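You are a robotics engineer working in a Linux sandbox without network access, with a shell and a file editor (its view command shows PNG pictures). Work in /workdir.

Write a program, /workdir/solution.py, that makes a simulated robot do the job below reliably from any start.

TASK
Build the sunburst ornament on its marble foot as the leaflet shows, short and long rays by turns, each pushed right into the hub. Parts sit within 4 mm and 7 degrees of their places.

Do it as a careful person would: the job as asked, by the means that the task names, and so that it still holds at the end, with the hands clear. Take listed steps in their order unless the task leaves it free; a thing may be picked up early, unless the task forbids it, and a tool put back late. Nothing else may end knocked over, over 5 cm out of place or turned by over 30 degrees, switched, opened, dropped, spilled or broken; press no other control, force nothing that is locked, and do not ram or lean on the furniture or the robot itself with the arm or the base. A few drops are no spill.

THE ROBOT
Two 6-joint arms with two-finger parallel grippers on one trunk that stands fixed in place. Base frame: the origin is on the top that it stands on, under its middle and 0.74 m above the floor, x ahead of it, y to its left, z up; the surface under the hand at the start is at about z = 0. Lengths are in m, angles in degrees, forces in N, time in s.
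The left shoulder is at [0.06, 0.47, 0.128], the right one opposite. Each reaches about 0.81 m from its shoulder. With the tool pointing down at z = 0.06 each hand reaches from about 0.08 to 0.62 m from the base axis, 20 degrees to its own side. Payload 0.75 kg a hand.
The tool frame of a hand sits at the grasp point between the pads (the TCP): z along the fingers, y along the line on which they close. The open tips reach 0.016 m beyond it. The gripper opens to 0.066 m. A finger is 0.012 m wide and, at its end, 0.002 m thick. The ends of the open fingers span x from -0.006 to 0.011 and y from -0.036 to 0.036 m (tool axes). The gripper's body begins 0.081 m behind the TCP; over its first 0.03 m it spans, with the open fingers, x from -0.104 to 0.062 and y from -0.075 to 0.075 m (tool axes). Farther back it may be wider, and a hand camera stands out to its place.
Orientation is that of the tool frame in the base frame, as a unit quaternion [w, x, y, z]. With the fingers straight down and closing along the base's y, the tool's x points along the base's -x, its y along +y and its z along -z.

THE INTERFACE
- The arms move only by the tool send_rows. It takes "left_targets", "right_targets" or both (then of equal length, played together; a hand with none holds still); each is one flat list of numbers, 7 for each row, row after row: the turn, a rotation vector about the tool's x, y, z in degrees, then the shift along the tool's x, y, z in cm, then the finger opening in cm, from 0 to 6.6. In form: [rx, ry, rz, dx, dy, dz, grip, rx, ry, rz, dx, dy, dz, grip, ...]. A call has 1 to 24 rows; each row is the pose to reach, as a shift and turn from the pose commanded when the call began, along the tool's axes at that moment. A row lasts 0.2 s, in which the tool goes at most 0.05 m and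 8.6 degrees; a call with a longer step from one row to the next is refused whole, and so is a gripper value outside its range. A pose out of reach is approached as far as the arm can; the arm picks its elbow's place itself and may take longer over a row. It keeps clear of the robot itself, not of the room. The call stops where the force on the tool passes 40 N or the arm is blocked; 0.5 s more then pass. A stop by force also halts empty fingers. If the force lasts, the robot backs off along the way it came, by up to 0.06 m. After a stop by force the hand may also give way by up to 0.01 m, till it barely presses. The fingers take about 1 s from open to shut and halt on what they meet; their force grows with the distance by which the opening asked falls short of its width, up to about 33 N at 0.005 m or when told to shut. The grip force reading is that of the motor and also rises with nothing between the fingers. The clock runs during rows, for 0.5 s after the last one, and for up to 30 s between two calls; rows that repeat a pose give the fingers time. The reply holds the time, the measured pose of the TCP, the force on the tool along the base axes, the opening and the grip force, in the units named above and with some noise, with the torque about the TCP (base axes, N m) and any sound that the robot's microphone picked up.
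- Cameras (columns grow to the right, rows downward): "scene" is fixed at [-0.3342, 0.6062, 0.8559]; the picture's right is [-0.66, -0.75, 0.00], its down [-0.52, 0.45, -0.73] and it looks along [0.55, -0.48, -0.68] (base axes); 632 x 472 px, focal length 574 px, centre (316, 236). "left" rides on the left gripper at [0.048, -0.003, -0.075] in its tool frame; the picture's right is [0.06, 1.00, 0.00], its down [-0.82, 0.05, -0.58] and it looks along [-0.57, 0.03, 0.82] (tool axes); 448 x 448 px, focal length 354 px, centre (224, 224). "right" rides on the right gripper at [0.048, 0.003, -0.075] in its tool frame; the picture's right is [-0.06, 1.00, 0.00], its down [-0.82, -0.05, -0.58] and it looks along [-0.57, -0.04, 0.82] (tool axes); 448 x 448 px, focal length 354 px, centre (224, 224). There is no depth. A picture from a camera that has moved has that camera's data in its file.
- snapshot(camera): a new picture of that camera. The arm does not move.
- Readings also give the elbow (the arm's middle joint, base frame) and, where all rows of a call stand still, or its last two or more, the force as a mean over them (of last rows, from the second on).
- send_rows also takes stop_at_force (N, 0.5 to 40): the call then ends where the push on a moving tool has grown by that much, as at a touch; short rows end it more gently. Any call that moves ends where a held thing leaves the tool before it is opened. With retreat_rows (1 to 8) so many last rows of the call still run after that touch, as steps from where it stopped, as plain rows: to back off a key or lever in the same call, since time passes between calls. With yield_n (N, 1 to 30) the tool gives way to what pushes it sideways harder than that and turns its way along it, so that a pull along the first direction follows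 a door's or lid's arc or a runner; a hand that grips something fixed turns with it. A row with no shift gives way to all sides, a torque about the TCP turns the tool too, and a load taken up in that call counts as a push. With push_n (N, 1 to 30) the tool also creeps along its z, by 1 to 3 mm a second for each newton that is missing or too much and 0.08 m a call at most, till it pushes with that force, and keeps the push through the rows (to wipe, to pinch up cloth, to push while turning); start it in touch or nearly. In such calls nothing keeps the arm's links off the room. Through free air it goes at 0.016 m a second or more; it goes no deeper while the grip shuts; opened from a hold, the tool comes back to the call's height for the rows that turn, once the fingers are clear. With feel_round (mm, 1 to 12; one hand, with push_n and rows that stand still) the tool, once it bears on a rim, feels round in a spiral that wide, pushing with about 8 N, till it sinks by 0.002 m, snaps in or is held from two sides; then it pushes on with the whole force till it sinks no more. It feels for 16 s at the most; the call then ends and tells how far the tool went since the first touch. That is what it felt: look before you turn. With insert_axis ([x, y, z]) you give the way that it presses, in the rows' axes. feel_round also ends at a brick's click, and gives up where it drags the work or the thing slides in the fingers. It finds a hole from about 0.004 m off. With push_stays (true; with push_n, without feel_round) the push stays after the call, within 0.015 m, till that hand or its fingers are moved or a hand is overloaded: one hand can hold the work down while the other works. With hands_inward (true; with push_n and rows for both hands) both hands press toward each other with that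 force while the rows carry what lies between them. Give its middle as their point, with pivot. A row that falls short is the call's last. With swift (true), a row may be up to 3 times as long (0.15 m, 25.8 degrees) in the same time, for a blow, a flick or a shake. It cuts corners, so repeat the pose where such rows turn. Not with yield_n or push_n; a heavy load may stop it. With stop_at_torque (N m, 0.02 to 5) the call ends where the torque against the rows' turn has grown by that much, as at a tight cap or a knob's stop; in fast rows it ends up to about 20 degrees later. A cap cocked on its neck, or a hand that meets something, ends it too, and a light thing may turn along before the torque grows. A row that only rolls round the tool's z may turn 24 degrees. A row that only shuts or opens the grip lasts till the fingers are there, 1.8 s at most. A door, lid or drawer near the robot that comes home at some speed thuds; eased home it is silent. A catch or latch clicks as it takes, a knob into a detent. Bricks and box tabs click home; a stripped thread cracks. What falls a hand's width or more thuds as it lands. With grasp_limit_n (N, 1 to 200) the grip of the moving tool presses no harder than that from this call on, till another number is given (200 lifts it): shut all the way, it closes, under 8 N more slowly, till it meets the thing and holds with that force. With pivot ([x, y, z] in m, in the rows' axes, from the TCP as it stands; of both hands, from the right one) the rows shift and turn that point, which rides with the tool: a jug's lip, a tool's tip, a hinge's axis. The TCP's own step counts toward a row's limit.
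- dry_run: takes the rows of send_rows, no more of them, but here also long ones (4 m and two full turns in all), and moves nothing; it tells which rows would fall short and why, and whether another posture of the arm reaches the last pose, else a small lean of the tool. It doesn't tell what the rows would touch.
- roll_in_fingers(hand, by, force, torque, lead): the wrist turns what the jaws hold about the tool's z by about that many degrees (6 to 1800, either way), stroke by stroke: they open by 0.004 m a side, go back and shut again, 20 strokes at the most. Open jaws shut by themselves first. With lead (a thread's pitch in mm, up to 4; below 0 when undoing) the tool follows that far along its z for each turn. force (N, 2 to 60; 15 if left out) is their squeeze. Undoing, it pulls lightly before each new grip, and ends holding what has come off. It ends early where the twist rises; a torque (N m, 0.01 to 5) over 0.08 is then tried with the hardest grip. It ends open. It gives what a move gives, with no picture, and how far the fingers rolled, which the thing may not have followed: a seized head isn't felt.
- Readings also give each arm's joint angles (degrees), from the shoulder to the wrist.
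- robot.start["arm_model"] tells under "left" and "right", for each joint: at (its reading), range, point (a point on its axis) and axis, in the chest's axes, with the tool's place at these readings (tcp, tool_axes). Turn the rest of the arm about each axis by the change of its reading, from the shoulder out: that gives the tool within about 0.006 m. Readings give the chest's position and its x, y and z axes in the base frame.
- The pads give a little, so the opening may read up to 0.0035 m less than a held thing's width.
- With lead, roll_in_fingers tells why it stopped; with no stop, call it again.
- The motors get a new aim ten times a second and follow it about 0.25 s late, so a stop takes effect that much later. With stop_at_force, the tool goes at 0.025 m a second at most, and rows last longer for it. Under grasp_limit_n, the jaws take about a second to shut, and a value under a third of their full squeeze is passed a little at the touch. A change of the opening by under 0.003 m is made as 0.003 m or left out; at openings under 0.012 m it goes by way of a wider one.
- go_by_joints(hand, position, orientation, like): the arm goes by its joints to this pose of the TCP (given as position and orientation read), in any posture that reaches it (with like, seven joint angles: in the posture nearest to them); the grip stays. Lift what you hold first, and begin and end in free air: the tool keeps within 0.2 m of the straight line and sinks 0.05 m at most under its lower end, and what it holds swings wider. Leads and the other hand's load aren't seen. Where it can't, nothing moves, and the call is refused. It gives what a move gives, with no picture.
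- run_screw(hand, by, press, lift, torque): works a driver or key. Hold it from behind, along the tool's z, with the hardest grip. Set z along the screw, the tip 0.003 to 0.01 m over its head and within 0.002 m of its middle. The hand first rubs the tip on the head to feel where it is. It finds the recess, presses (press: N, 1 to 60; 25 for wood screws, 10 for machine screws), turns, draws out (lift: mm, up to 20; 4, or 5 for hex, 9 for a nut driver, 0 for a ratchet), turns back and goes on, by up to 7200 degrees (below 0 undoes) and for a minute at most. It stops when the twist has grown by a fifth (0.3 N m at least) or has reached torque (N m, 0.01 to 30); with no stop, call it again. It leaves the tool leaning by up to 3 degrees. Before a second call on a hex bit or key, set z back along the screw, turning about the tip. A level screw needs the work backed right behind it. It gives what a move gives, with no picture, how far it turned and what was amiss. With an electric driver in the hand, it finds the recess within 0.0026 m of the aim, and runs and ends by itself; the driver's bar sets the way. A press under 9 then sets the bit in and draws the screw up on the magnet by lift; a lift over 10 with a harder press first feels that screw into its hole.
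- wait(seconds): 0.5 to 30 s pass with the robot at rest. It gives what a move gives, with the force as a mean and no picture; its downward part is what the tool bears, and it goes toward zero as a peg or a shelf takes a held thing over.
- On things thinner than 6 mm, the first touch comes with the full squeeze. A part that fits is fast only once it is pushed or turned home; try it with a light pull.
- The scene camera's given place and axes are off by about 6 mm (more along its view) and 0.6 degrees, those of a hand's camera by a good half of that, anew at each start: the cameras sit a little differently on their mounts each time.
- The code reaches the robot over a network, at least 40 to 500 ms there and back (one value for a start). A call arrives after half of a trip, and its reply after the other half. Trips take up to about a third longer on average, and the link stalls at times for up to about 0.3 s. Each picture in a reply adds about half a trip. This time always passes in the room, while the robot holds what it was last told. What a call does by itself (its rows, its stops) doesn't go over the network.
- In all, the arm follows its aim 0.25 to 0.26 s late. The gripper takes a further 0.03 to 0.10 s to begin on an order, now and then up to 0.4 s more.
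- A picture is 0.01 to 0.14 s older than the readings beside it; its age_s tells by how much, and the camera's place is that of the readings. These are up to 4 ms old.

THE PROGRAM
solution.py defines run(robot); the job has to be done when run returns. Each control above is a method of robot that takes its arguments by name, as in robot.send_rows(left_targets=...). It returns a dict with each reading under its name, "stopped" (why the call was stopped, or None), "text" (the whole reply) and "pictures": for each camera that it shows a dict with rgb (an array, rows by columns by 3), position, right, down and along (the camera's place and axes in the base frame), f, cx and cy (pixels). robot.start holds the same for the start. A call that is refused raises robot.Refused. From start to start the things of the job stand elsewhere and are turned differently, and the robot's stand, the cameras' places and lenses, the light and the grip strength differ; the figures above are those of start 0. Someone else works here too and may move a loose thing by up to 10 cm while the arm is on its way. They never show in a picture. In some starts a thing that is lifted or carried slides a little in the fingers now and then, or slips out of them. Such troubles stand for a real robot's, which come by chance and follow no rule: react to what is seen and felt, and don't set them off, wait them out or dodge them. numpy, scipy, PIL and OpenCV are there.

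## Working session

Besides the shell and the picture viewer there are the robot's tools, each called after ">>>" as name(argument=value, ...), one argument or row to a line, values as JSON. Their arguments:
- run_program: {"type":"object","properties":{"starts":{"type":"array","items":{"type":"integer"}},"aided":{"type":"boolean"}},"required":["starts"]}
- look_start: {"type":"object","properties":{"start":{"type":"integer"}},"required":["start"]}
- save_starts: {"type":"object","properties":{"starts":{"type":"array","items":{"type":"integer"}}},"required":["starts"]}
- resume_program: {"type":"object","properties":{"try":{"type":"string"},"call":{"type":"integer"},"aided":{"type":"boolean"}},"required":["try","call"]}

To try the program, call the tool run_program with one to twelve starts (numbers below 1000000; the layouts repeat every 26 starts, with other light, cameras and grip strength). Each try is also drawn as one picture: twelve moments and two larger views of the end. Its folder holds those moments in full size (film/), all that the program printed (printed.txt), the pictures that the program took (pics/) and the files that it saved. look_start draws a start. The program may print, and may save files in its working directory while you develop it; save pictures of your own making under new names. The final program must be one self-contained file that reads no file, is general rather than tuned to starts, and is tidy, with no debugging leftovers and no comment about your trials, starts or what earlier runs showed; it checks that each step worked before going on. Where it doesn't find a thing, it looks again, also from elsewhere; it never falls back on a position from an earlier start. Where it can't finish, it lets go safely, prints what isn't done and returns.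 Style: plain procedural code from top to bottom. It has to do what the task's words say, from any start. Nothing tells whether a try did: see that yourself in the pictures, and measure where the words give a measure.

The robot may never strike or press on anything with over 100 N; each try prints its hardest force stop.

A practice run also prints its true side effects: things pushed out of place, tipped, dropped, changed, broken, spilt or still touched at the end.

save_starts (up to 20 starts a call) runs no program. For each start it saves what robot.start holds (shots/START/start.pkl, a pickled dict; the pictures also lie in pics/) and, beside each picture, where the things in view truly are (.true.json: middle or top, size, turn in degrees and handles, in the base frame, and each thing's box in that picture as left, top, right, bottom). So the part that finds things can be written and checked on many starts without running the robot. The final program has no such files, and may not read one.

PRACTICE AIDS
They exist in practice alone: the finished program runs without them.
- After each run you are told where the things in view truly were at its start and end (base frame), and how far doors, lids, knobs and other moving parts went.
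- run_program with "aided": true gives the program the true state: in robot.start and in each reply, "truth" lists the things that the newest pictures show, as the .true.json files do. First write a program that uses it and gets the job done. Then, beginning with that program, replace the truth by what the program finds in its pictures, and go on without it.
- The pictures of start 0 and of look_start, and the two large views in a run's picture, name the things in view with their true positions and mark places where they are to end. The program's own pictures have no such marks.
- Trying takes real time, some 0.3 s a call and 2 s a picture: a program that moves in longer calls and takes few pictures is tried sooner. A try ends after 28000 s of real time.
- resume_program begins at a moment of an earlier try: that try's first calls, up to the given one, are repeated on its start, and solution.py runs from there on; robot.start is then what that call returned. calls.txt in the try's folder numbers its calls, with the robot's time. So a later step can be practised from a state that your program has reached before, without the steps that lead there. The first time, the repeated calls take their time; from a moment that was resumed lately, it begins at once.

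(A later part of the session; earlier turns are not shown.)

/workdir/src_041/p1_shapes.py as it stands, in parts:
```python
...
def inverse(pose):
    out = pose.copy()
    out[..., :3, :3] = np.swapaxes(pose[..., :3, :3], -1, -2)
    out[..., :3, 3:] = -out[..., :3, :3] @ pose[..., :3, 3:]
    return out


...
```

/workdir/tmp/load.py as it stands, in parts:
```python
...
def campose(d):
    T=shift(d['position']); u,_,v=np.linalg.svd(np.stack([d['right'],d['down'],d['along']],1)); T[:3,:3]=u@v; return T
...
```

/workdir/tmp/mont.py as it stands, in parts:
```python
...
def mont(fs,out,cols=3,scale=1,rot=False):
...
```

>>> run_program(
  starts=[113,121,126,118,105,108,111,115,124,129],
)

```text
start 113: the program ran to its end; ended at 2074 s after 814 calls; force stops 0; side effects: none; picture: runs/041_start113/film.png
truly, at the start (base frame, m): large bead middle [0.062, 0.174, 0.016], turned 18.0 degrees; small bead middle [0.15, 0.322, 0.011], turned 56.0 degrees; round hub middle [0.219, 0.193, 0.064], turned -95.0 degrees; short ray middle [0.195, -0.203, 0.049], turned -101.0 degrees; long ray middle [0.24, -0.236, 0.066], turned -101.0 degrees; short ray middle [0.187, -0.246, 0.049], turned -101.0 degrees; long ray middle [0.231, -0.277, 0.066], turned -101.0 degrees; short ray middle [0.178, -0.289, 0.049], turned -101.0 degrees; long ray middle [0.227, -0.322, 0.066], turned -101.0 degrees; short ray middle [0.17, -0.333, 0.049], turned -101.0 degrees; marble foot middle [0.14, 0.0, 0.053], turned -90.0 degrees; hub holder middle [0.219, 0.193, 0.019], turned -95.0 degrees; ray holder middle [0.208, -0.273, 0.014], turned -101.0 degrees; leaflet middle [0.441, 0.281, 0.133], turned -73.0 degrees
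truly, at the end (base frame, m): large bead middle [0.14, -0.001, 0.049], turned 12.0 degrees; small bead middle [0.14, -0.001, 0.075], turned 84.0 degrees; round hub middle [0.246, -0.107, 0.041], turned -87.0 degrees; short ray middle [0.195, -0.203, 0.049], turned -101.0 degrees; long ray middle [0.24, -0.236, 0.066], turned -101.0 degrees; short ray middle [0.187, -0.246, 0.049], turned -101.0 degrees; long ray middle [0.231, -0.277, 0.066], turned -101.0 degrees; short ray middle [0.178, -0.289, 0.049], turned -101.0 degrees; long ray middle [0.227, -0.322, 0.066], turned -101.0 degrees; short ray middle [0.17, -0.333, 0.049], turned -101.0 degrees; leaflet middle [0.441, 0.281, 0.133], turned -73.0 degrees; ray holder middle [0.208, -0.273, 0.014], turned -101.0 degrees; hub holder middle [0.219, 0.193, 0.019], turned -95.0 degrees
the left arm stopped: stopped in row 5 (left hand): the held thing left the tool; the commanded pose is now the measured one
no hub is to be found
no hub is to be found
no hub is to be found
no hub is to be found
no hub is to be found
no hub is to be found
no hub is to be found
no hub is to be found
no hub is to be found
no hub is to be found
no hub is to be found
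Not fitted: hub, short ray in socket 1, short ray in socket -1, short ray in socket 3, short ray in socket -3, long ray in socket 2, long ray in socket -2, long ray in socket 0

start 121: the program ran to its end; ended at 1225 s after 579 calls; force stops 0; side effects: none; picture: runs/041_start121/film.png
truly, at the start (base frame, m): large bead middle [0.164, 0.116, 0.016], turned -73.0 degrees; small bead middle [0.056, 0.306, 0.011], turned -95.0 degrees; round hub middle [0.184, 0.274, 0.064], turned -107.0 degrees; short ray middle [0.182, -0.137, 0.049], turned -90.0 degrees; long ray middle [0.233, -0.162, 0.066], turned -90.0 degrees; short ray middle [0.182, -0.181, 0.049], turned -90.0 degrees; long ray middle [0.232, -0.204, 0.066], turned -90.0 degrees; short ray middle [0.182, -0.225, 0.049], turned -90.0 degrees; long ray middle [0.236, -0.248, 0.066], turned -90.0 degrees; short ray middle [0.182, -0.269, 0.049], turned -90.0 degrees; ray holder middle [0.208, -0.204, 0.014], turned -90.0 degrees; marble foot middle [0.14, 0.0, 0.053], turned -90.0 degrees; leaflet middle [0.419, 0.323, 0.133], turned -75.0 degrees; hub holder middle [0.184, 0.274, 0.019], turned -107.0 degrees
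truly, at the end (base frame, m): large bead middle [0.14, 0.0, 0.048], turned -57.0 degrees; small bead middle [0.14, 0.001, 0.075], turned -16.0 degrees; round hub middle [0.14, 0.001, 0.126], turned -90.0 degrees; short ray middle [0.14, 0.027, 0.179], turned -133.0 degrees; long ray middle [0.142, 0.061, 0.174], turned -150.0 degrees; short ray middle [0.14, 0.059, 0.141], turned -42.0 degrees; long ray middle [0.14, 0.004, 0.203], turned -126.0 degrees; short ray middle [0.141, -0.057, 0.143], turned -3.0 degrees; long ray middle [0.141, -0.058, 0.176], turned 113.0 degrees; short ray middle [0.14, -0.024, 0.18], turned -67.0 degrees; leaflet middle [0.419, 0.323, 0.133], turned -75.0 degrees; hub holder middle [0.184, 0.274, 0.019], turned -108.0 degrees; ray holder middle [0.208, -0.204, 0.014], turned -90.0 degrees
the right arm finds no way there
the right arm finds no way there
The ornament is built.

start 126: the program ran to its end; ended at 1173 s after 539 calls; force stops 0; side effects: none; picture: runs/041_start126/film.png
truly, at the start (base frame, m): large bead middle [-0.004, 0.27, 0.016], turned 171.0 degrees; small bead middle [-0.034, 0.083, 0.011], turned 124.0 degrees; round hub middle [0.184, 0.187, 0.064], turned -64.0 degrees; short ray middle [0.029, -0.163, 0.049], turned -110.0 degrees; long ray middle [0.068, -0.202, 0.066], turned -110.0 degrees; short ray middle [0.014, -0.204, 0.049], turned -110.0 degrees; long ray middle [0.053, -0.241, 0.066], turned -110.0 degrees; short ray middle [-0.001, -0.245, 0.049], turned -110.0 degrees; long ray middle [0.042, -0.285, 0.066], turned -110.0 degrees; short ray middle [-0.016, -0.287, 0.049], turned -110.0 degrees; leaflet middle [0.433, 0.208, 0.133], turned -86.0 degrees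; ray holder middle [0.031, -0.233, 0.014], turned -110.0 degrees; hub holder middle [0.184, 0.187, 0.019], turned -64.0 degrees
truly, at the end (base frame, m): large bead middle [0.139, 0.0, 0.048], turned -139.0 degrees; small bead middle [0.14, -0.001, 0.075], turned -9.0 degrees; round hub middle [0.14, 0.001, 0.126], turned 90.0 degrees; short ray middle [0.141, -0.024, 0.18], turned -154.0 degrees; long ray middle [0.139, 0.004, 0.203], turned -130.0 degrees; short ray middle [0.141, 0.059, 0.141], turned 175.0 degrees; long ray middle [0.139, 0.061, 0.174], turned -148.0 degrees; short ray middle [0.139, -0.057, 0.143], turned 3.0 degrees; long ray middle [0.14, -0.058, 0.176], turned 178.0 degrees; short ray middle [0.14, 0.028, 0.179], turned -76.0 degrees; leaflet middle [0.433, 0.208, 0.133], turned -86.0 degrees; hub holder middle [0.191, 0.191, 0.019], turned -69.0 degrees
the left arm stopped: out of reach
The ornament is built.

start 118: the program ran to its end; ended at 1171 s after 473 calls; force stops 0; side effects: none; picture: runs/041_start118/film.png
truly, at the start (base frame, m): large bead middle [0.328, -0.038, 0.016], turned 102.0 degrees; small bead middle [-0.002, 0.296, 0.011], turned 50.0 degrees; round hub middle [0.108, 0.272, 0.064], turned -116.0 degrees; short ray middle [0.063, -0.2, 0.049], turned -74.0 degrees; long ray middle [0.118, -0.21, 0.066], turned -74.0 degrees; short ray middle [0.075, -0.243, 0.049], turned -74.0 degrees; long ray middle [0.129, -0.25, 0.066], turned -74.0 degrees; short ray middle [0.087, -0.285, 0.049], turned -74.0 degrees; long ray middle [0.145, -0.292, 0.066], turned -74.0 degrees; short ray middle [0.099, -0.327, 0.049], turned -74.0 degrees; leaflet middle [0.434, 0.364, 0.133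], turned -76.0 degrees; ray holder middle [0.106, -0.257, 0.014], turned -74.0 degrees; hub holder middle [0.108, 0.272, 0.019], turned -116.0 degrees
truly, at the end (base frame, m): large bead middle [0.14, 0.0, 0.048], turned 129.0 degrees; small bead middle [0.14, 0.0, 0.075], turned 114.0 degrees; round hub middle [0.14, 0.001, 0.126], turned -90.0 degrees; short ray middle [0.14, 0.028, 0.179], turned 172.0 degrees; long ray middle [0.14, 0.061, 0.174], turned -134.0 degrees; short ray middle [0.141, 0.059, 0.141], turned 175.0 degrees; long ray middle [0.141, 0.003, 0.203], turned -100.0 degrees; short ray middle [0.139, -0.056, 0.143], turned 1.0 degrees; long ray middle [0.142, -0.058, 0.176], turned -113.0 degrees; short ray middle [0.14, -0.024, 0.18], turned -138.0 degrees; leaflet middle [0.434, 0.364, 0.133], turned -76.0 degrees; hub holder middle [0.108, 0.271, 0.019], turned -116.0 degrees; ray holder middle [0.116, -0.249, 0.014], turned -69.0 degrees
The ornament is built.

start 105: the program ran to its end; ended at 870 s after 395 calls; force stops 0; side effects: none; picture: runs/041_start105/film.png
truly, at the start (base frame, m): large bead middle [0.246, 0.046, 0.016], turned -160.0 degrees; small bead middle [-0.003, 0.292, 0.011], turned -51.0 degrees; round hub middle [0.195, 0.26, 0.064], turned -69.0 degrees; short ray middle [0.191, -0.205, 0.049], turned -101.0 degrees; long ray middle [0.236, -0.239, 0.066], turned -101.0 degrees; short ray middle [0.182, -0.249, 0.049], turned -101.0 degrees; long ray middle [0.227, -0.28, 0.066], turned -101.0 degrees; short ray middle [0.174, -0.292, 0.049], turned -101.0 degrees; long ray middle [0.223, -0.324, 0.066], turned -101.0 degrees; leaflet middle [0.448, 0.309, 0.133], turned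 -76.0 degrees; ray holder middle [0.204, -0.275, 0.014], turned -101.0 degrees; hub holder middle [0.195, 0.26, 0.019], turned -69.0 degrees
truly, at the end (base frame, m): large bead middle [0.14, -0.001, 0.048], turned 180.0 degrees; small bead middle [0.14, 0.0, 0.075], turned 22.0 degrees; round hub middle [0.14, 0.001, 0.126], turned 90.0 degrees; short ray middle [0.14, 0.028, 0.179], turned -139.0 degrees; long ray middle [0.141, 0.061, 0.174], turned -150.0 degrees; short ray middle [0.141, -0.025, 0.18], turned 138.0 degrees; long ray middle [0.14, 0.003, 0.203], turned -150.0 degrees; short ray middle [0.141, 0.059, 0.141], turned -14.0 degrees; long ray middle [0.14, -0.058, 0.176], turned 112.0 degrees; short ray middle [0.139, -0.057, 0.143], turned 175.0 degrees; leaflet middle [0.448, 0.309, 0.133], turned -76.0 degrees; ray holder middle [0.204, -0.275, 0.014], turned -101.0 degrees; hub holder middle [0.195, 0.26, 0.019], turned -69.0 degrees
The ornament is built.

start 108: the program ran to its end; ended at 943 s after 432 calls; force stops 0; side effects: none; picture: runs/041_start108/film.png
truly, at the start (base frame, m): large bead middle [0.26, 0.218, 0.016], turned -26.0 degrees; small bead middle [0.283, 0.114, 0.011], turned -96.0 degrees; round hub middle [0.036, 0.284, 0.064], turned -79.0 degrees; short ray middle [0.18, -0.103, 0.049], turned -107.0 degrees; long ray middle [0.221, -0.141, 0.066], turned -107.0 degrees; short ray middle [0.167, -0.145, 0.049], turned -107.0 degrees; long ray middle [0.208, -0.181, 0.066], turned -107.0 degrees; short ray middle [0.154, -0.187, 0.049], turned -107.0 degrees; long ray middle [0.198, -0.225, 0.066], turned -107.0 degrees; short ray middle [0.141, -0.229, 0.049], turned -107.0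 degrees; ray holder middle [0.185, -0.174, 0.014], turned -107.0 degrees; marble foot middle [0.14, 0.05, 0.053], turned -90.0 degrees; leaflet middle [0.435, 0.409, 0.133], turned -84.0 degrees; hub holder middle [0.036, 0.284, 0.019], turned -79.0 degrees
truly, at the end (base frame, m): large bead middle [0.14, 0.049, 0.048], turned 24.0 degrees; small bead middle [0.141, 0.05, 0.075], turned -129.0 degrees; round hub middle [0.14, 0.051, 0.126], turned 90.0 degrees; short ray middle [0.14, 0.077, 0.179], turned -152.0 degrees; long ray middle [0.139, 0.111, 0.174], turned -113.0 degrees; short ray middle [0.14, 0.108, 0.141], turned -177.0 degrees; long ray middle [0.14, 0.053, 0.203], turned -161.0 degrees; short ray middle [0.141, -0.007, 0.143], turned -13.0 degrees; long ray middle [0.141, -0.008, 0.176], turned -88.0 degrees; short ray middle [0.14, 0.026, 0.18], turned -54.0 degrees; leaflet middle [0.435, 0.409, 0.133], turned -84.0 degrees; ray holder middle [0.185, -0.174, 0.014], turned -107.0 degrees; hub holder middle [0.034, 0.286, 0.019], turned -61.0 degrees
The ornament is built.

start 111: the program ran to its end; ended at 1162 s after 503 calls; force stops 0; side effects: none; picture: runs/041_start111/film.png
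truly, at the start (base frame, m): large bead middle [0.288, -0.037, 0.016], turned -4.0 degrees; small bead middle [0.147, 0.276, 0.011], turned -40.0 degrees; round hub middle [0.163, 0.071, 0.064], turned -80.0 degrees; short ray middle [0.16, -0.255, 0.049], turned -62.0 degrees; long ray middle [0.216, -0.252, 0.066], turned -62.0 degrees; short ray middle [0.18, -0.293, 0.049], turned -62.0 degrees; long ray middle [0.234, -0.29, 0.066], turned -62.0 degrees; short ray middle [0.201, -0.332, 0.049], turned -62.0 degrees; long ray middle [0.259, -0.327, 0.066], turned -62.0 degrees; short ray middle [0.221, -0.371, 0.049], turned -62.0 degrees; leaflet middle [0.444, 0.234, 0.133], turned -80.0 degrees; ray holder middle [0.213, -0.301, 0.014], turned -62.0 degrees
truly, at the end (base frame, m): large bead middle [0.141, -0.1, 0.048], turned 77.0 degrees; small bead middle [0.14, -0.1, 0.075], turned -26.0 degrees; round hub middle [0.14, -0.1, 0.126], turned -90.0 degrees; short ray middle [0.14, -0.157, 0.143], turned -135.0 degrees; long ray middle [0.14, -0.098, 0.203], turned -82.0 degrees; short ray middle [0.139, -0.042, 0.141], turned -175.0 degrees; long ray middle [0.139, -0.039, 0.174], turned -31.0 degrees; short ray middle [0.139, -0.073, 0.179], turned -35.0 degrees; long ray middle [0.142, -0.158, 0.176], turned 149.0 degrees; short ray middle [0.141, -0.125, 0.18], turned -42.0 degrees; ray holder middle [0.213, -0.301, 0.014], turned -62.0 degrees; leaflet middle [0.444, 0.234, 0.133], turned -80.0 degrees
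the long ray can't be lined up
the right arm doesn't reach that far
The ornament is built.

start 115: the program ran to its end; ended at 827 s after 399 calls; force stops 0; side effects: none; picture: runs/041_start115/film.png
truly, at the start (base frame, m): large bead middle [0.161, 0.355, 0.016], turned -155.0 degrees; small bead middle [0.318, 0.024, 0.011], turned 172.0 degrees; round hub middle [0.075, 0.171, 0.064], turned -76.0 degrees; short ray middle [0.102, -0.196, 0.049], turned -52.0 degrees; long ray middle [0.156, -0.184, 0.066], turned -52.0 degrees; short ray middle [0.129, -0.231, 0.049], turned -52.0 degrees; long ray middle [0.182, -0.217, 0.066], turned -52.0 degrees; short ray middle [0.156, -0.265, 0.049], turned -52.0 degrees; long ray middle [0.213, -0.25, 0.066], turned -52.0 degrees; short ray middle [0.183, -0.3, 0.049], turned -52.0 degrees; ray holder middle [0.163, -0.232, 0.014], turned -52.0 degrees; marble foot middle [0.14, 0.0, 0.053], turned -90.0 degrees; leaflet middle [0.415, 0.349, 0.133], turned -67.0 degrees; hub holder middle [0.075, 0.171, 0.019], turned -76.0 degrees
truly, at the end (base frame, m): large bead middle [0.14, -0.001, 0.048], turned -73.0 degrees; small bead middle [0.14, 0.001, 0.075], turned -146.0 degrees; round hub middle [0.14, 0.0, 0.126], turned -90.0 degrees; short ray middle [0.14, 0.058, 0.141], turned -177.0 degrees; long ray middle [0.141, 0.004, 0.203], turned -74.0 degrees; short ray middle [0.14, -0.057, 0.143], turned 45.0 degrees; long ray middle [0.139, 0.061, 0.174], turned -67.0 degrees; short ray middle [0.141, 0.027, 0.179], turned -47.0 degrees; long ray middle [0.141, -0.058, 0.176], turned 133.0 degrees; short ray middle [0.141, -0.024, 0.18], turned -58.0 degrees; leaflet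 middle [0.415, 0.349, 0.133], turned -67.0 degrees; ray holder middle [0.163, -0.232, 0.014], turned -52.0 degrees
The ornament is built.

start 124: the program ran to its end; ended at 954 s after 448 calls; force stops 0; side effects: none; picture: runs/041_start124/film.png
truly, at the start (base frame, m): large bead middle [0.196, 0.128, 0.016], turned 177.0 degrees; small bead middle [0.259, 0.072, 0.011], turned 31.0 degrees; round hub middle [0.186, 0.23, 0.064], turned -94.0 degrees; short ray middle [0.088, -0.118, 0.049], turned -107.0 degrees; long ray middle [0.129, -0.156, 0.066], turned -107.0 degrees; short ray middle [0.075, -0.16, 0.049], turned -107.0 degrees; long ray middle [0.116, -0.196, 0.066], turned -107.0 degrees; short ray middle [0.062, -0.202, 0.049], turned -107.0 degrees; long ray middle [0.107, -0.24, 0.066], turned -107.0 degrees; short ray middle [0.049, -0.244, 0.049], turned -107.0 degrees; marble foot middle [0.14, 0.0, 0.053], turned -90.0 degrees; leaflet middle [0.452, 0.235, 0.133], turned -74.0 degrees; hub holder middle [0.186, 0.23, 0.019], turned -94.0 degrees; ray holder middle [0.093, -0.189, 0.014], turned -107.0 degrees
truly, at the end (base frame, m): large bead middle [0.141, 0.0, 0.048], turned 68.0 degrees; small bead middle [0.14, -0.001, 0.075], turned -2.0 degrees; round hub middle [0.14, 0.001, 0.126], turned -90.0 degrees; short ray middle [0.139, 0.027, 0.179], turned -155.0 degrees; long ray middle [0.142, 0.005, 0.203], turned -133.0 degrees; short ray middle [0.139, 0.059, 0.141], turned 168.0 degrees; long ray middle [0.139, 0.061, 0.174], turned -163.0 degrees; short ray middle [0.139, -0.057, 0.143], turned 44.0 degrees; long ray middle [0.141, -0.058, 0.176], turned -70.0 degrees; short ray middle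 [0.139, -0.024, 0.18], turned -107.0 degrees; leaflet middle [0.452, 0.235, 0.133], turned -74.0 degrees; hub holder middle [0.183, 0.23, 0.019], turned -94.0 degrees; ray holder middle [0.104, -0.194, 0.014], turned -110.0 degrees
The ornament is built.

start 129: the simulator could not run this start; take another
```

View /workdir/runs/041_start113/film.png

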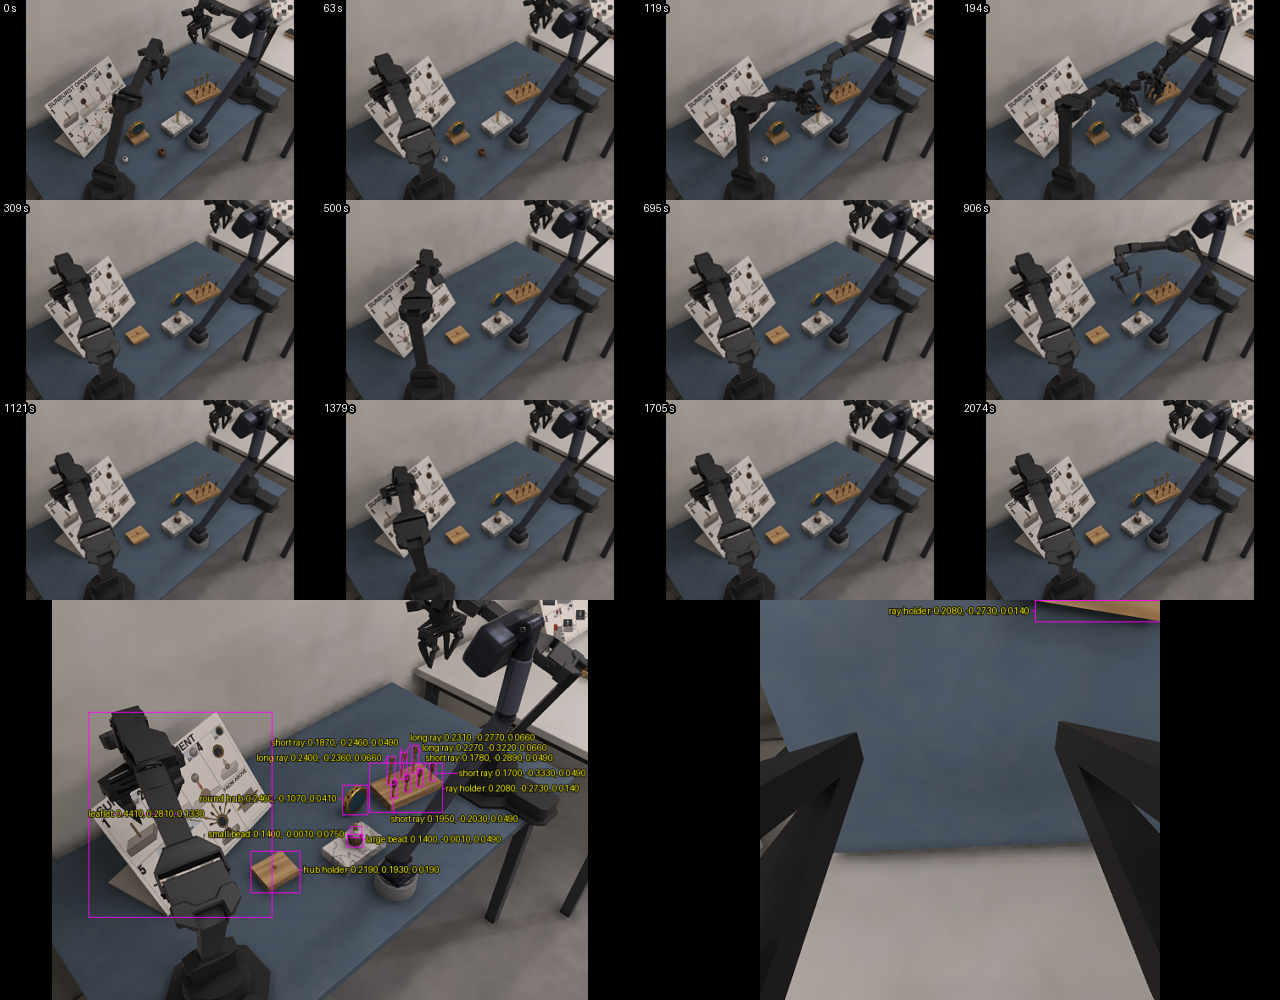

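```bash
cd /workdir; sed -n 400,713p src/p2_vision.py; sed -n 95,135p runs/041_start113/calls.txt | cut -c1-150
```

```text
    doubt_more(name, share ** 2 * play_of(name))


def remembered():
    return dict(poses), dict(parents), covariance.copy(), [arms[hand].error for hand in HANDS], set(lost)


def recall(memory):
    for now, then in zip((poses, parents, lost), (memory[0], memory[1], memory[4])):
        now.clear()
        now.update(then)
    covariance[:] = memory[2]
    for hand, error in zip(HANDS, memory[3]):
        arms[hand].error = error


def mishaps(pictures, name, missed):
    """What may have become of a thing: a turn, a leeway, the picture and restarts to seek it with, and the odds."""
    for leeway, restarts, odds in ((2 * play_of(name), 0, 0.06), (play_of(name, 9), 14 * missed, 0.1)):
        for picture in pictures:
            yield np.eye(4), leeway, picture, restarts, odds
    for picture in pictures:
        if name == "hub" and parents[name] in HANDS:  # only its sockets show a swing, and they are all alike
            for angle, side in product(range(4, 29 if name in upset else 9, 4), (-1, 1)):
                yield turn(1, side * angle * DEG), play_of(name) / 2, picture, 0, 0.06 + angle / 600
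        elif name in BEADS and parents[name] != "foot" and (name in upset or missed):
            for change in bore_turns(picture, name):
                yield change, spread(4, 1, 2, 2), picture, 0, 0.13


def track(pictures, name):
    """Sights a thing in each picture; it is taken to have shifted if that fits them all clearly better."""
    def lengths():
        return [len(outline(kind_of(name), relative(picture.hand + " camera", name)[0][:3, 3])) for picture in pictures]

    def merit_of(shares):
        return sum(max(share - 0.25, 0.05) * now / first
                   for share, now, first in zip(shares, lengths(), at_first) if share is not None)

    at_first = lengths()
    before, best = remembered(), [sight(picture, name) for picture in pictures]
    shown = [picture for picture, share in zip(pictures, best) if share is not None]
    most, after = merit_of(best), remembered()
    recall(before)
    for change, leeway, first, restarts, odds in mishaps(shown, name, 0 in best):
        if most + odds < 0.59 * len(shown):
            reframe(name, change)
            doubt_more(name, leeway)
            found = sight(first, name, restarts)
            shares = [found if picture is first else sight(picture, name) for picture in pictures] if found else []
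            if found and merit_of(shares) - odds > most:
                most, best, after = merit_of(shares) - odds, shares, remembered()
            recall(before)
    recall(after)
    return best


def picture_from(hand, data):
    """Prepares a picture: edges are sought in the roots of its colours, things by their tint."""
    smooth = cv2.GaussianBlur(16 * np.sqrt(data["rgb"].astype(np.float32) + 10), (0, 0), 0.7)
    logs = np.log(cv2.GaussianBlur(data["rgb"].astype(np.float32), (0, 0), 1) + 8)
    warmth, light = logs[..., 0] - logs[..., 2], logs.mean(2)
    warmth -= np.percentile(warmth, 12)
    light -= np.median(light[warmth < 0.05])
    tints = np.select([warmth < 0.17, (warmth > 0.55) & (light < -0.12), warmth > 0.55, light > -0.1],
                      [TABLE, BROWN, WOOD, PALE], DULL)
    yellow = cv2.morphologyEx(logs[..., 1] - logs[..., 2], cv2.MORPH_CLOSE, np.ones((3, 3)))
    ridges = cv2.morphologyEx(yellow, cv2.MORPH_TOPHAT, cv2.getStructuringElement(cv2.MORPH_ELLIPSE, (31, 31)))
    brass = (ridges > 0.13) & (yellow > np.percentile(yellow, 12) + 0.42)
    grain = 1.5 + 2.5 * np.median(np.linalg.norm(np.diff(smooth, axis=0), axis=2))
    return SimpleNamespace(hand=hand, stance=stance(), smooth=smooth, tints=tints, brass=brass, grain=grain,
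                           focal=data["f"], centre=np.array([data["cx"], data["cy"]]) - 0.5)


# ---------------------------------------------------------------- finding things anew

TABLE, PALE, WOOD, BROWN, DULL, UNSEEN, BRASS = range(7)
BARE, METAL, NO_RAY = [1, -0.2, -0.5, -0.3, 0, 0], [-1, 0.5, 0, 0, 0, 0, 1], [1, 0.9, 1, 0.5, 0.6, 0, -0.8]
LOOKS = {  # how well each tint suits each group of a thing's marks
    "foot": ([-1, 1, -0.5, -0.5, 0, 0], BARE),
    "leaflet": ([-3, 1, 0, 0, 0.3, 0], BARE),
    "large bead": ([-1, -0.3, 0.5, 1, 0.3, 0], BARE),
    "small bead": ([-1, 1, -0.5, -0.5, 0.4, 0], BARE),
    "hub holder": ([-1, -1, 1, 0.6, 0, 0], BARE),
    "ray holder": ([-1, -1, 1, 0.6, 0, 0], BARE),
    "short ray": (METAL, [-1, 0.3, 0.1, 1, 0.8, 0, -0.5], NO_RAY),
    "long ray": (METAL, METAL, NO_RAY),
}
TOPS = {"foot": FOOT_BOX[1], **{name: box[1] for name, box in BLOCKS.items()}}  # half sizes and height


def rests(kind):
    """The ways in which a thing can rest on a spot and look much the same."""
    if kind in BEADS:
        return shift([BEADS[kind][1] * Z])
    return turn(2, np.radians({"hub holder": [0, 90], "ray holder": [0, 180], "foot": [0, 180]}.get(kind, [0])))


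def ground_at(points):
    """The height of the bench, or of the block on it, at each point."""
    return np.max([0 * points[..., 2]] + [
        top[2] * (np.abs(carry(inverse(where(name)), points)[..., :2]) < top[:2]).all(-1)
        for name, top in TOPS.items() if not missing(name)], axis=0)


def lying(kind, spots):
    """A ray's poses along the x of these spots: it rests on the two points that hold its middle highest."""
    middle = 0.55 * RAY_LENGTH[kind]
    along = np.linspace(0, RAY_LENGTH[kind] - 0.008, 12) - middle
    radii = np.interp(along + middle - RAY_LENGTH[kind], HEAD_PROFILE[:-1, 1], HEAD_PROFILE[:-1, 0])
    heights = ground_at(carry(spots, np.outer(along, X))) + radii
    before, after = np.array(list(product(np.flatnonzero(along < 0), np.flatnonzero(along > 0)))).T
    slopes = (heights[:, after] - heights[:, before]) / (along[after] - along[before])
    levels = heights[:, before] - slopes * along[before]
    slope = np.clip(slopes[np.arange(len(spots)), levels.argmax(1)], -0.7, 0.7)
    return spots @ shift(np.outer(levels.max(1), Z)) @ turn(1, np.pi / 2 - np.arctan(slope)) @ shift(-middle * Z)


def marks(kind):
    """Points on a resting thing (of a ray, on its shaft and on its head) and points just around it."""
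    if kind in BEADS:
        radius = BEADS[kind][0]
        return ring(0.7 * radius, 0, 1)[:, :3], ring(1.3 * radius + 2 * MM, 0, 1)[:, :3]
    if kind in RAY_LENGTH:
        length = RAY_LENGTH[kind]
        shaft = np.outer(np.linspace(0.002, length - HEAD_LENGTH, 10), Z)
        head = np.outer(length - np.array([0.007, 0.011, 0.015, 0.019, 0.023]), Z)
        beside = np.vstack([shaft[::2] + 0.007 * Y, head[1:-1] + 0.011 * Y])
        beyond = np.outer([-0.012, -0.008, -0.004, length + 0.005], Z)
        return (shaft, np.vstack([head, head[1:-1] - 0.004 * Y, head[1:-1] + 0.004 * Y]),
                np.vstack([beside, beside * [1, -1, 1], beyond]))
    grid = np.array([(u, v) for u in np.linspace(-1, 1, 7) for v in np.linspace(-1, 1, 5)])
    border = grid[np.abs(grid).max(1) == 1]
    if kind == "leaflet":
        low, high = LEAFLET_FACE[0], LEAFLET_FACE[2]
        before = [(u * high[0], low[1] - 0.01, 0) for u in np.linspace(-1, 1, 13)]
        beside = [(u * (high[0] + 0.012), low[1] + v, 1.77 * v) for u in (-1, 1) for v in (0, 0.02, 0.04)]
        return (low + high) / 2 + (high - low) * 0.47 * grid[:, [0, 1, 1]], np.array(before + beside)
    half = TOPS[kind]
    return (np.column_stack([grid * (half[:2] - 4 * MM), np.full(len(grid), half[2])]),
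            np.column_stack([border * (half[:2] + 14 * MM), np.full(len(border), half[2] / 2)]))


def unexplained(picture, name):
    """The picture's tints, but for what the robot and the other known things cover; a ray may lie on a block."""
    camera, size, is_ray = where(picture.hand + " camera"), picture.tints.shape[::-1], kind_of(name) in RAY_LENGTH
    grid = np.stack(np.meshgrid(*(np.arange(1.5, each, 4) for each in size)), -1)
    ways = np.dstack([(grid - picture.centre) / picture.focal, np.ones(grid.shape[:2])]) @ camera[:3, :3].T
    bench = camera[:3, 3] + ways * camera[2, 3] / np.maximum(-ways[..., 2:], 0.2)
    bodies = hiding(picture.hand, [name, *TOPS] if is_ray else [name])
    covered = hidden(camera[:3, 3], bench.reshape(-1, 3), bodies, 2.5 * MM * is_ray).reshape(grid.shape[:2])
    covered = cv2.resize(covered.astype(np.uint8), size, interpolation=cv2.INTER_NEAREST) > 0
    tints = np.select([covered, picture.brass & is_ray], [UNSEEN, BRASS], picture.tints)
    tints[0, 0] = UNSEEN
    return tints


def tints_at(picture, tints, points):
    spots = np.rint(pixels(picture, carry(inverse(where(picture.hand + " camera")), points))).astype(int)
    spots[~in_frame(picture, spots, 1)] = 0
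    return tints[spots[..., 1], spots[..., 0]]


def likeness(picture, tints, kind, stands):
    """How much the picture looks like this thing at each of these poses, 1 at best."""
    total = []
    for points, merits in zip(marks(kind), LOOKS[kind]):
        met = tints_at(picture, tints, carry(stands, points))
        total.append(np.array(merits)[met].mean(-1) / np.maximum(0.1 + 0.9 * (met != UNSEEN).mean(-1), 0.5))
    return 0.6 * np.min(total, axis=0) + 0.4 * np.mean(total, axis=0)


def likely_spot(picture, name):
    """The place and turn on the bench at which the picture looks most like this thing, and how much."""
    kind, tints = kind_of(name), unexplained(picture, name)
    step, rest = 0.005 if kind in BEADS else 0.004 if kind in RAY_LENGTH else 0.016, rests(kind)[0]
    xs, yaws = np.arange(-0.14, 0.55, step), np.arange(-170, 190 * (kind in PARTS), 360 if kind in BEADS else 12) * DEG
    if kind == "leaflet":
        xs, yaws = np.arange(0.24, 0.62, step), np.arange(-125, -45, 7) * DEG
    places = np.stack(np.meshgrid(xs, np.arange(-0.6, 0.62, step), rest[2, 3]), -1).reshape(-1, 3)
    to_camera = inverse(where(picture.hand + " camera"))
    places = places[in_frame(picture, pixels(picture, carry(to_camera, places)), -60)]
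    if name in poses and kind not in PARTS:
        places = places[np.linalg.norm(places - where(name)[:3, 3], axis=1) < 0.16]
    if kind in RAY_LENGTH:
        above = tints_at(picture, tints, places[:, None] + np.outer([3, 12, 21, 31], Z) * MM)
        places = places[(above == BRASS).any(1) & (np.linalg.norm(carry(to_camera, places), axis=1) < 0.45)]
    else:
        places = places[~np.isin(tints_at(picture, tints, places), [TABLE] + [UNSEEN] * (kind in BEADS))]
    if len(places) == 0:
        return np.eye(4), 0
    tries = np.array([(x, y, yaw) for x, y, _ in places for yaw in yaws])
    for scale in (0.5, 0.25, 0.12, 0):
        spots = shift(tries * [1, 1, 0]) @ turn(2, tries[:, 2])
        spots = lying(kind, spots) if kind in RAY_LENGTH else spots
        scores = likeness(picture, tints, kind, spots @ rest) - 0.25 * np.abs(spots[:, 2, 2]) * (kind in RAY_LENGTH)
        leaders = tries[np.argsort(-scores)[:10]]
        tries = (leaders + scale * rng.normal(size=(60, len(leaders), 3)) * [step, step, 0.2]).reshape(-1, 3)
    return spots[scores.argmax()], scores.max()


def rest_on_bench(name, height):
    """Learns that a thing stands upright at this height."""
    pose = where(name)
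    rows = np.kron(np.eye(2), pose[:3, :3]) @ leverage(name)
    misfit = [*np.cross(pose[:3, 2], Z)[:2], height - pose[2, 3]]
    learn(rows[[0, 1, 5]], np.array(misfit), np.diag([0.001, 0.001, 1e-4]) ** 2)


def try_stand(picture, name, stand):
    """Supposes that a thing rests like this on the bench, and tells how well it and its parts then fit."""
    camera, kind = picture.hand + " camera", kind_of(name)
    if kind in RAY_LENGTH:  # from afar, its shadow has clearer edges than a lying ray
        note(name, None, stand, abs(stand[2, 2]) * spread(6, 0, 6, 6))
        unsettle(name, 2)
        return likeness(picture, unexplained(picture, name), kind, stand) - 0.35
    for part, slot in SLOTS.items():
        if slot.bearer == name and name not in poses:
            note(part, name, slot.pose, spread(1.5, 1.5, 0.6, 0.3))
    note(name, camera, inverse(where(camera)) @ stand, spread(2, 5, 15 if name == "leaflet" else 7, 5))
    support = track([picture], name)[0] if name in upset else sight(picture, name)
    if not support:
        return 0
    shown = showing(picture, kind, poses[name], where(camera), hiding(picture.hand, [name]))[1]
    hand_over(name, None)
    if name not in upset or poses[name][2, 2] > 0.95:
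        rest_on_bench(name, stand[2, 3])
    if name in BLOCKS and borne_by(name):  # only its parts tell which way round a holder stands
        parts = [share for share in (sight(picture, part) for part in borne_by(name)) if share is not None]
        support = (support + np.mean(parts)) / 2 if any(parts) else 0
    return support * min(0.4 + shown, 1)


def try_berth(picture, name, seat):
    """Supposes that a part has slid into a seat or slot, and tells how well it then fits."""
    note(name, seat.bearer, seat.pose, 0)
    unsettle(name)
    return (track([picture], name)[0] or 0) - 0.05


def discover(picture, name):
    """Seeks a thing anywhere in this picture, and tells how well it fits."""
    kind = kind_of(name)
    trials = [(try_berth, seat) for seat in berths(name) if name in poses
              and (seat.bearer in BLOCKS or np.linalg.norm((place_of(seat) - where(name))[:2, 3]) < 0.04)]
    spot, score = likely_spot(picture, name) if kind in LOOKS else (None, 0)
    if score > 0.5:
        stands = spot @ rests(kind)
        if name == "foot":
            stands = stands[[np.argmax(stands[:, :3, 0] @ (where(name)[:3, 0] if name in poses else -Y))]]
        trials += [(try_stand, stand) for stand in stands]
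    before = remembered()
    best, after = 0, before
    for trial, place in trials:
        lost.discard(name)
        merit = trial(picture, name, place)
        if merit > max(best, 0.4 if kind in PARTS else 0.5):
            best, after = merit, remembered()
        recall(before)
    recall(after)
    return best


def gone(picture, name):
    """Whether the picture shows the bare bench where a thing should stand."""
    tints = tints_at(picture, unexplained(picture, name), carry(where(name), marks(kind_of(name))[0]))
    return np.mean(tints == TABLE) > 0.5


def take_in(pictures, focus=()):
    """Learns from pictures of one moment where everything stands, and tells which things they showed."""
    seen = set()
    for name in THINGS:
        shares = []
        if not missing(name):
            shares = track(pictures, name) if name in focus else [sight(picture, name) for picture in pictures]
        if shares and not any(shares) and parents[name] is None and kind_of(name) in LOOKS:
            lost.update(name for picture, share in zip(pictures, shares) if share == 0 and gone(picture, name))
        sought = name in lost or name in STANDING and name not in poses
        if any(shares) or sought and any(discover(picture, name) for picture in pictures):
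            seen.add(name)
    return seen


def refit(pictures):
    """Fits the pictures afresh, in this order, and tells for each hand how well its pictures then agree."""
    doubt_arms()
    for name in found_things():
        doubt_afresh(name, spread(0.05, 3, 8, 0.1) if parents[name] is None else spread(1.5, 1.5, 0.6, 0.3))
    for picture in pictures:
        assume(picture.stance)
        take_in([picture])
    shares = {hand: [] for hand in HANDS}
    for picture in pictures:
        assume(picture.stance)
        fits = [fit(picture, name, spread(0.1, 0.1, 0.4, 0.4)) for name in ("foot", *BLOCKS) if not missing(name)]
        shares[picture.hand] += [one.support for one in fits if one]
    return {hand: np.mean(shares[hand] or 0) for hand in HANDS}


def calibrate(pictures):
    """Goes over the same pictures again. A first fit on a wrong edge spoils the rest, so other orders are tried."""
    now, best, most = stance(), None, -1
    for _ in range(8):
        agreement = refit(pictures)
        if sum(agreement.values()) > most:
            best, most = remembered(), sum(agreement.values())
        worse = min(HANDS, key=agreement.get)
        if agreement[worse] > 0.62:
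            break
        forget_errors(worse)
        pictures = sorted(pictures, key=lambda picture: (picture.hand == worse, rng.random()))
    recall(best)
    assume(now)
95 190.3 s send_rows
96 192.2 s send_rows
97 194.0 s send_rows
98 194.1 s snapshot
99 194.4 s snapshot
100 197.8 s send_rows
101 199.7 s send_rows
102 201.5 s send_rows
103 201.7 s snapshot
104 201.9 s snapshot
105 204.9 s send_rows
106 205.1 s snapshot
107 207.3 s send_rows
108 208.8 s send_rows
109 210.2 s send_rows
110 211.7 s send_rows
111 211.8 s snapshot
112 215.3 s send_rows
113 217.2 s send_rows
114 217.3 s snapshot
115 217.6 s snapshot
116 225.9 s send_rows
117 227.1 s dry_run
118 230.6 s send_rows
119 230.7 s snapshot
120 235.7 s send_rows
121 235.8 s snapshot
122 238.5 s send_rows
123 240.4 s send_rows
124 240.6 s snapshot
125 242.1 s dry_run
126 244.2 s send_rows
127 245.0 s go_by_joints
128 246.7 s send_rows
129 248.6 s send_rows
130 254.1 s send_rows
131 254.6 s dry_run
132 258.5 s send_rows
133 260.7 s send_rows
134 260.9 s snapshot
135 268.2 s send_rows
```

```bash
cd /workdir; ls runs/041_start113/pics | grep png | sed -n 28,75p | tr '\n' ' '; cat tmp/mont.py; cat tmp/mo.sh; ls tmp/*.py | tr '\n' ' '; ls src/ ; ls *.py
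```

```text
116_right.png 121_left.png 122_right.png 127_left.png 128_right.png 131_right.png 136_right.png 140_left.png 141_right.png 146_left.png 148_left.png 151_left.png 163_left.png 168_right.png 172_left.png 176_left.png 180_left.png 183_left.png 190_right.png 200_left.png 204_right.png 208_right.png 211_right.png 215_left.png 219_left.png 224_left.png 230_left.png 234_right.png 239_left.png 246_right.png 252_left.png 257_left.png 263_right.png 267_right.png 271_left.png 275_left.png 281_right.png 286_left.png 290_left.png 298_right.png 304_left.png 309_right.png 313_left.png 318_right.png 322_right.png 327_left.png 334_right.png 340_left.png import sys
from PIL import Image,ImageDraw
def mont(fs,out,cols=3,scale=1,rot=False):
    ims=[Image.open(f).convert('RGB') if isinstance(f,str) else Image.fromarray(f) for f in fs]
    if rot: ims=[i.rotate(180) for i in ims]
    ims=[i.resize((int(i.width*scale),int(i.height*scale)),Image.BICUBIC) for i in ims]
    w=max(i.width for i in ims);h=max(i.height for i in ims)
    cols=min(cols,len(ims))
    W=Image.new('RGB',(w*cols,h*((len(ims)+cols-1)//cols)))
    for k,i in enumerate(ims):
        ImageDraw.Draw(i).text((3,3),str(k),fill=(255,0,0)); W.paste(i,(w*(k%cols),h*(k//cols)))
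    W.save(out)
if __name__=='__main__':
    mont(sys.argv[4:],'tmp/m.png',int(sys.argv[1]),float(sys.argv[2]),int(sys.argv[3]))
#!/bin/bash
# mo.sh run cols scale n1 n2 ...
r=$1; c=$2; s=$3; shift 3; cd /workdir; f=""; for n in "$@"; do f="$f runs/$r/o$(printf %04d $n).jpg"; done; python3 tmp/mont.py $c $s 0 $f
tmp/a1.py tmp/a2.py tmp/beadpics.py tmp/cal1.py tmp/cal2.py tmp/cal3.py tmp/cal4.py tmp/col.py tmp/e.py tmp/e1.py tmp/e2.py tmp/e3.py tmp/e4.py tmp/e5.py tmp/e6.py tmp/e7.py tmp/e8.py tmp/e9.py tmp/ed.py tmp/ev.py tmp/feas.py tmp/final.py tmp/geo.py tmp/kin.py tmp/lib0.py tmp/lib1.py tmp/load.py tmp/mem.py tmp/mem2.py tmp/mkset.py tmp/mont.py tmp/ov.py tmp/plot.py tmp/rk.py tmp/rk2.py tmp/rk3.py tmp/sc.py tmp/sc2.py tmp/slides.py tmp/sol_all.py tmp/sol_dev_040.py tmp/solution_031.py tmp/t.py tmp/t10.py tmp/t11.py tmp/t12.py tmp/t13.py tmp/t14.py tmp/t2.py tmp/t20.py tmp/t21.py tmp/t22.py tmp/t23.py tmp/t24.py tmp/t25.py tmp/t26.py tmp/t27.py tmp/t3.py tmp/t30.py tmp/t31.py tmp/t32.py tmp/t33.py tmp/t34.py tmp/t35.py tmp/t36.py tmp/t37.py tmp/t38.py tmp/t39.py tmp/t4.py tmp/t40.py tmp/t41.py tmp/t42.py tmp/t43.py tmp/t5.py tmp/t6.py tmp/t7.py tmp/t8.py tmp/t9.py tmp/t_flip.py tmp/t_flip2.py tmp/t_flip3.py tmp/t_lie.py tmp/top.py tmp/truth.py tmp/vis0.py tmp/x1.py tmp/x2.py tmp/x_71.py tmp/x_drag.py tmp/x_drop.py tmp/x_inj.py tmp/x_lean.py tmp/x_push.py tmp/x_rec.py tmp/x_rel.py tmp/x_scan.py dev.py
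p1_shapes.py
p2_vision.py
p3_motion.py
p4_task.py
solution.py
```

```bash
cd /workdir; cat tmp/x_drop.py; cat > tmp/h1.py <<'E'
from load import *
run='../runs/041_start113'
fs=sorted(glob.glob(run+'/pics/*.png'),key=lambda f:int(os.path.basename(f).split('_')[0]))
sel=[]
for f in fs:
    n=int(os.path.basename(f).split('_')[0])
    if n<128 or 'scene' in f: continue
    d=json.load(open(f[:-4]+'.json')); T=campose(d); p=(inverse(T)@np.array([0.246,-0.107,0.04,1]))[:3]
    uv=p[:2]/p[2]*d['f']
    if p[2]>0 and np.abs(uv).max()<200: sel.append(f); print(n,uv,p[2])
print(len(fs))
mont([f for f in fs if int(os.path.basename(f).split('_')[0]) in (127,131)]+sel[:10],'m.png',4,0.7)
E
cd tmp; python3 h1.py | head -60; ls ../runs/041_start113/pics | head -5; ls ../runs/041_start113/pics | grep -c true
```

```text
def dev_main(robot):
    dev_load("/workdir/runs/031_start72/ck0184.pkl"); DEV.last = robot.start; hear(robot.start)
    for name, seat, off in (("short ray 0", SEATS[4], [0.004, 0.002, 0]), ("long ray 2", SEATS[7], [-0.003, 0.004, 0.003]), ("short ray 2", SEATS[4], [0.03, -0.06, 0.1])):
        grips = {hand: grips_for(hand, name, seat) for hand in HANDS}
        plan = best_plan([name], grips); hand = plan.hand
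        pick(robot, hand, name, plan.grips)
        if off[2] > 0.05: move_straight(robot, hand, off[2] * Z); off[2] = 0
        move_straight(robot, hand, np.array(off))
        set_grip(robot, hand, 0.018); drop(name); let_go(robot, hand)
        middle = middle_of("ray holder")[None]
        for far in (0.22, 0.3):
            move_to_view(robot, hand, middle, far, from_direction(Z + 0.3 * rng.normal(size=3), 3))
            snapshot(robot, hand); dev_flush()
        dev_save("dropped " + name)
146 [  40.311 -145.122] 0.39781366376352467
148 [  48.418 -134.336] 0.3657310063684911
151 [  54.935 -165.221] 0.35638069725386984
163 [163.951 -26.094] 0.34686397433165805
168 [-22.055 139.386] 0.2866440012077583
172 [ 93.661 192.089] 0.40252440033668446
180 [-180.74   126.526] 0.3269388604051604
190 [-19.388 175.784] 0.31697522878737705
208 [-62.596  86.373] 0.2730326191877497
230 [-157.648 -153.943] 0.316413306682958
234 [-184.6     26.186] 0.22116543066387545
246 [-176.085    5.044] 0.29461790769996987
263 [-34.264 127.88 ] 0.2969321886648383
267 [138.807 138.779] 0.28207212850674007
281 [ 158.517 -119.474] 0.3071619489787225
309 [-111.984  108.248] 0.28905777065040944
322 [  -7.2   -165.637] 0.22106829878019235
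334 [ 49.544 154.754] 0.2773404666048345
374 [-111.467  108.156] 0.2668592982911612
382 [  55.026 -104.04 ] 0.2711127574208412
396 [ 46.432 152.491] 0.27327924606216203
418 [-121.018  135.279] 0.45568322620331814
424 [-184.724 -137.047] 0.29395661023563613
430 [ 14.156 168.066] 0.26458482901000147
438 [-191.652   27.803] 0.2333846245111078
442 [64.24  91.816] 0.37695377526751905
459 [-195.38   170.161] 0.48089024947930525
463 [ 47.982 115.623] 0.3075420103619198
483 [  0.61  181.286] 0.450139109191203
486 [ 176.348 -168.741] 0.2846313831566504
504 [-109.16   117.939] 0.2671300117110484
513 [  93.379 -102.152] 0.23506361041983048
530 [ -1.338 161.856] 0.2680400270364979
566 [-145.475   93.191] 0.2920727244807459
582 [-63.157 148.37 ] 0.28183281709425495
622 [-153.028  -91.218] 0.37066634163256695
626 [137.161  87.287] 0.2616787156688263
638 [-116.917   -8.672] 0.285754485003331
655 [-74.213 108.495] 0.3286399785397746
660 [-195.753  105.028] 0.3713346611887116
667 [106.609  96.738] 0.31543559531502213
684 [-156.207   91.17 ] 0.2504289331075147
701 [  5.553 -11.669] 0.29191907692683616
733 [163.709 -27.48 ] 0.3223588742050732
756 [-110.697   66.299] 0.37692124719053977
760 [-44.888 114.875] 0.3248236861843445
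772 [88.947 96.519] 0.3078750365851097
785 [ 57.314 156.248] 0.2759258889455568
819 [-62.69  113.068] 0.34490194619864745
823 [-68.144 134.414] 0.2737241031636709
838 [-23.511 146.821] 0.26158359076329063
842 [-30.361 139.264] 0.27300275884915837
857 [ 134.308 -174.748] 0.269075195931353
197
000_left.json
000_left.png
000_right.json
000_right.png
000_scene.json
0
```

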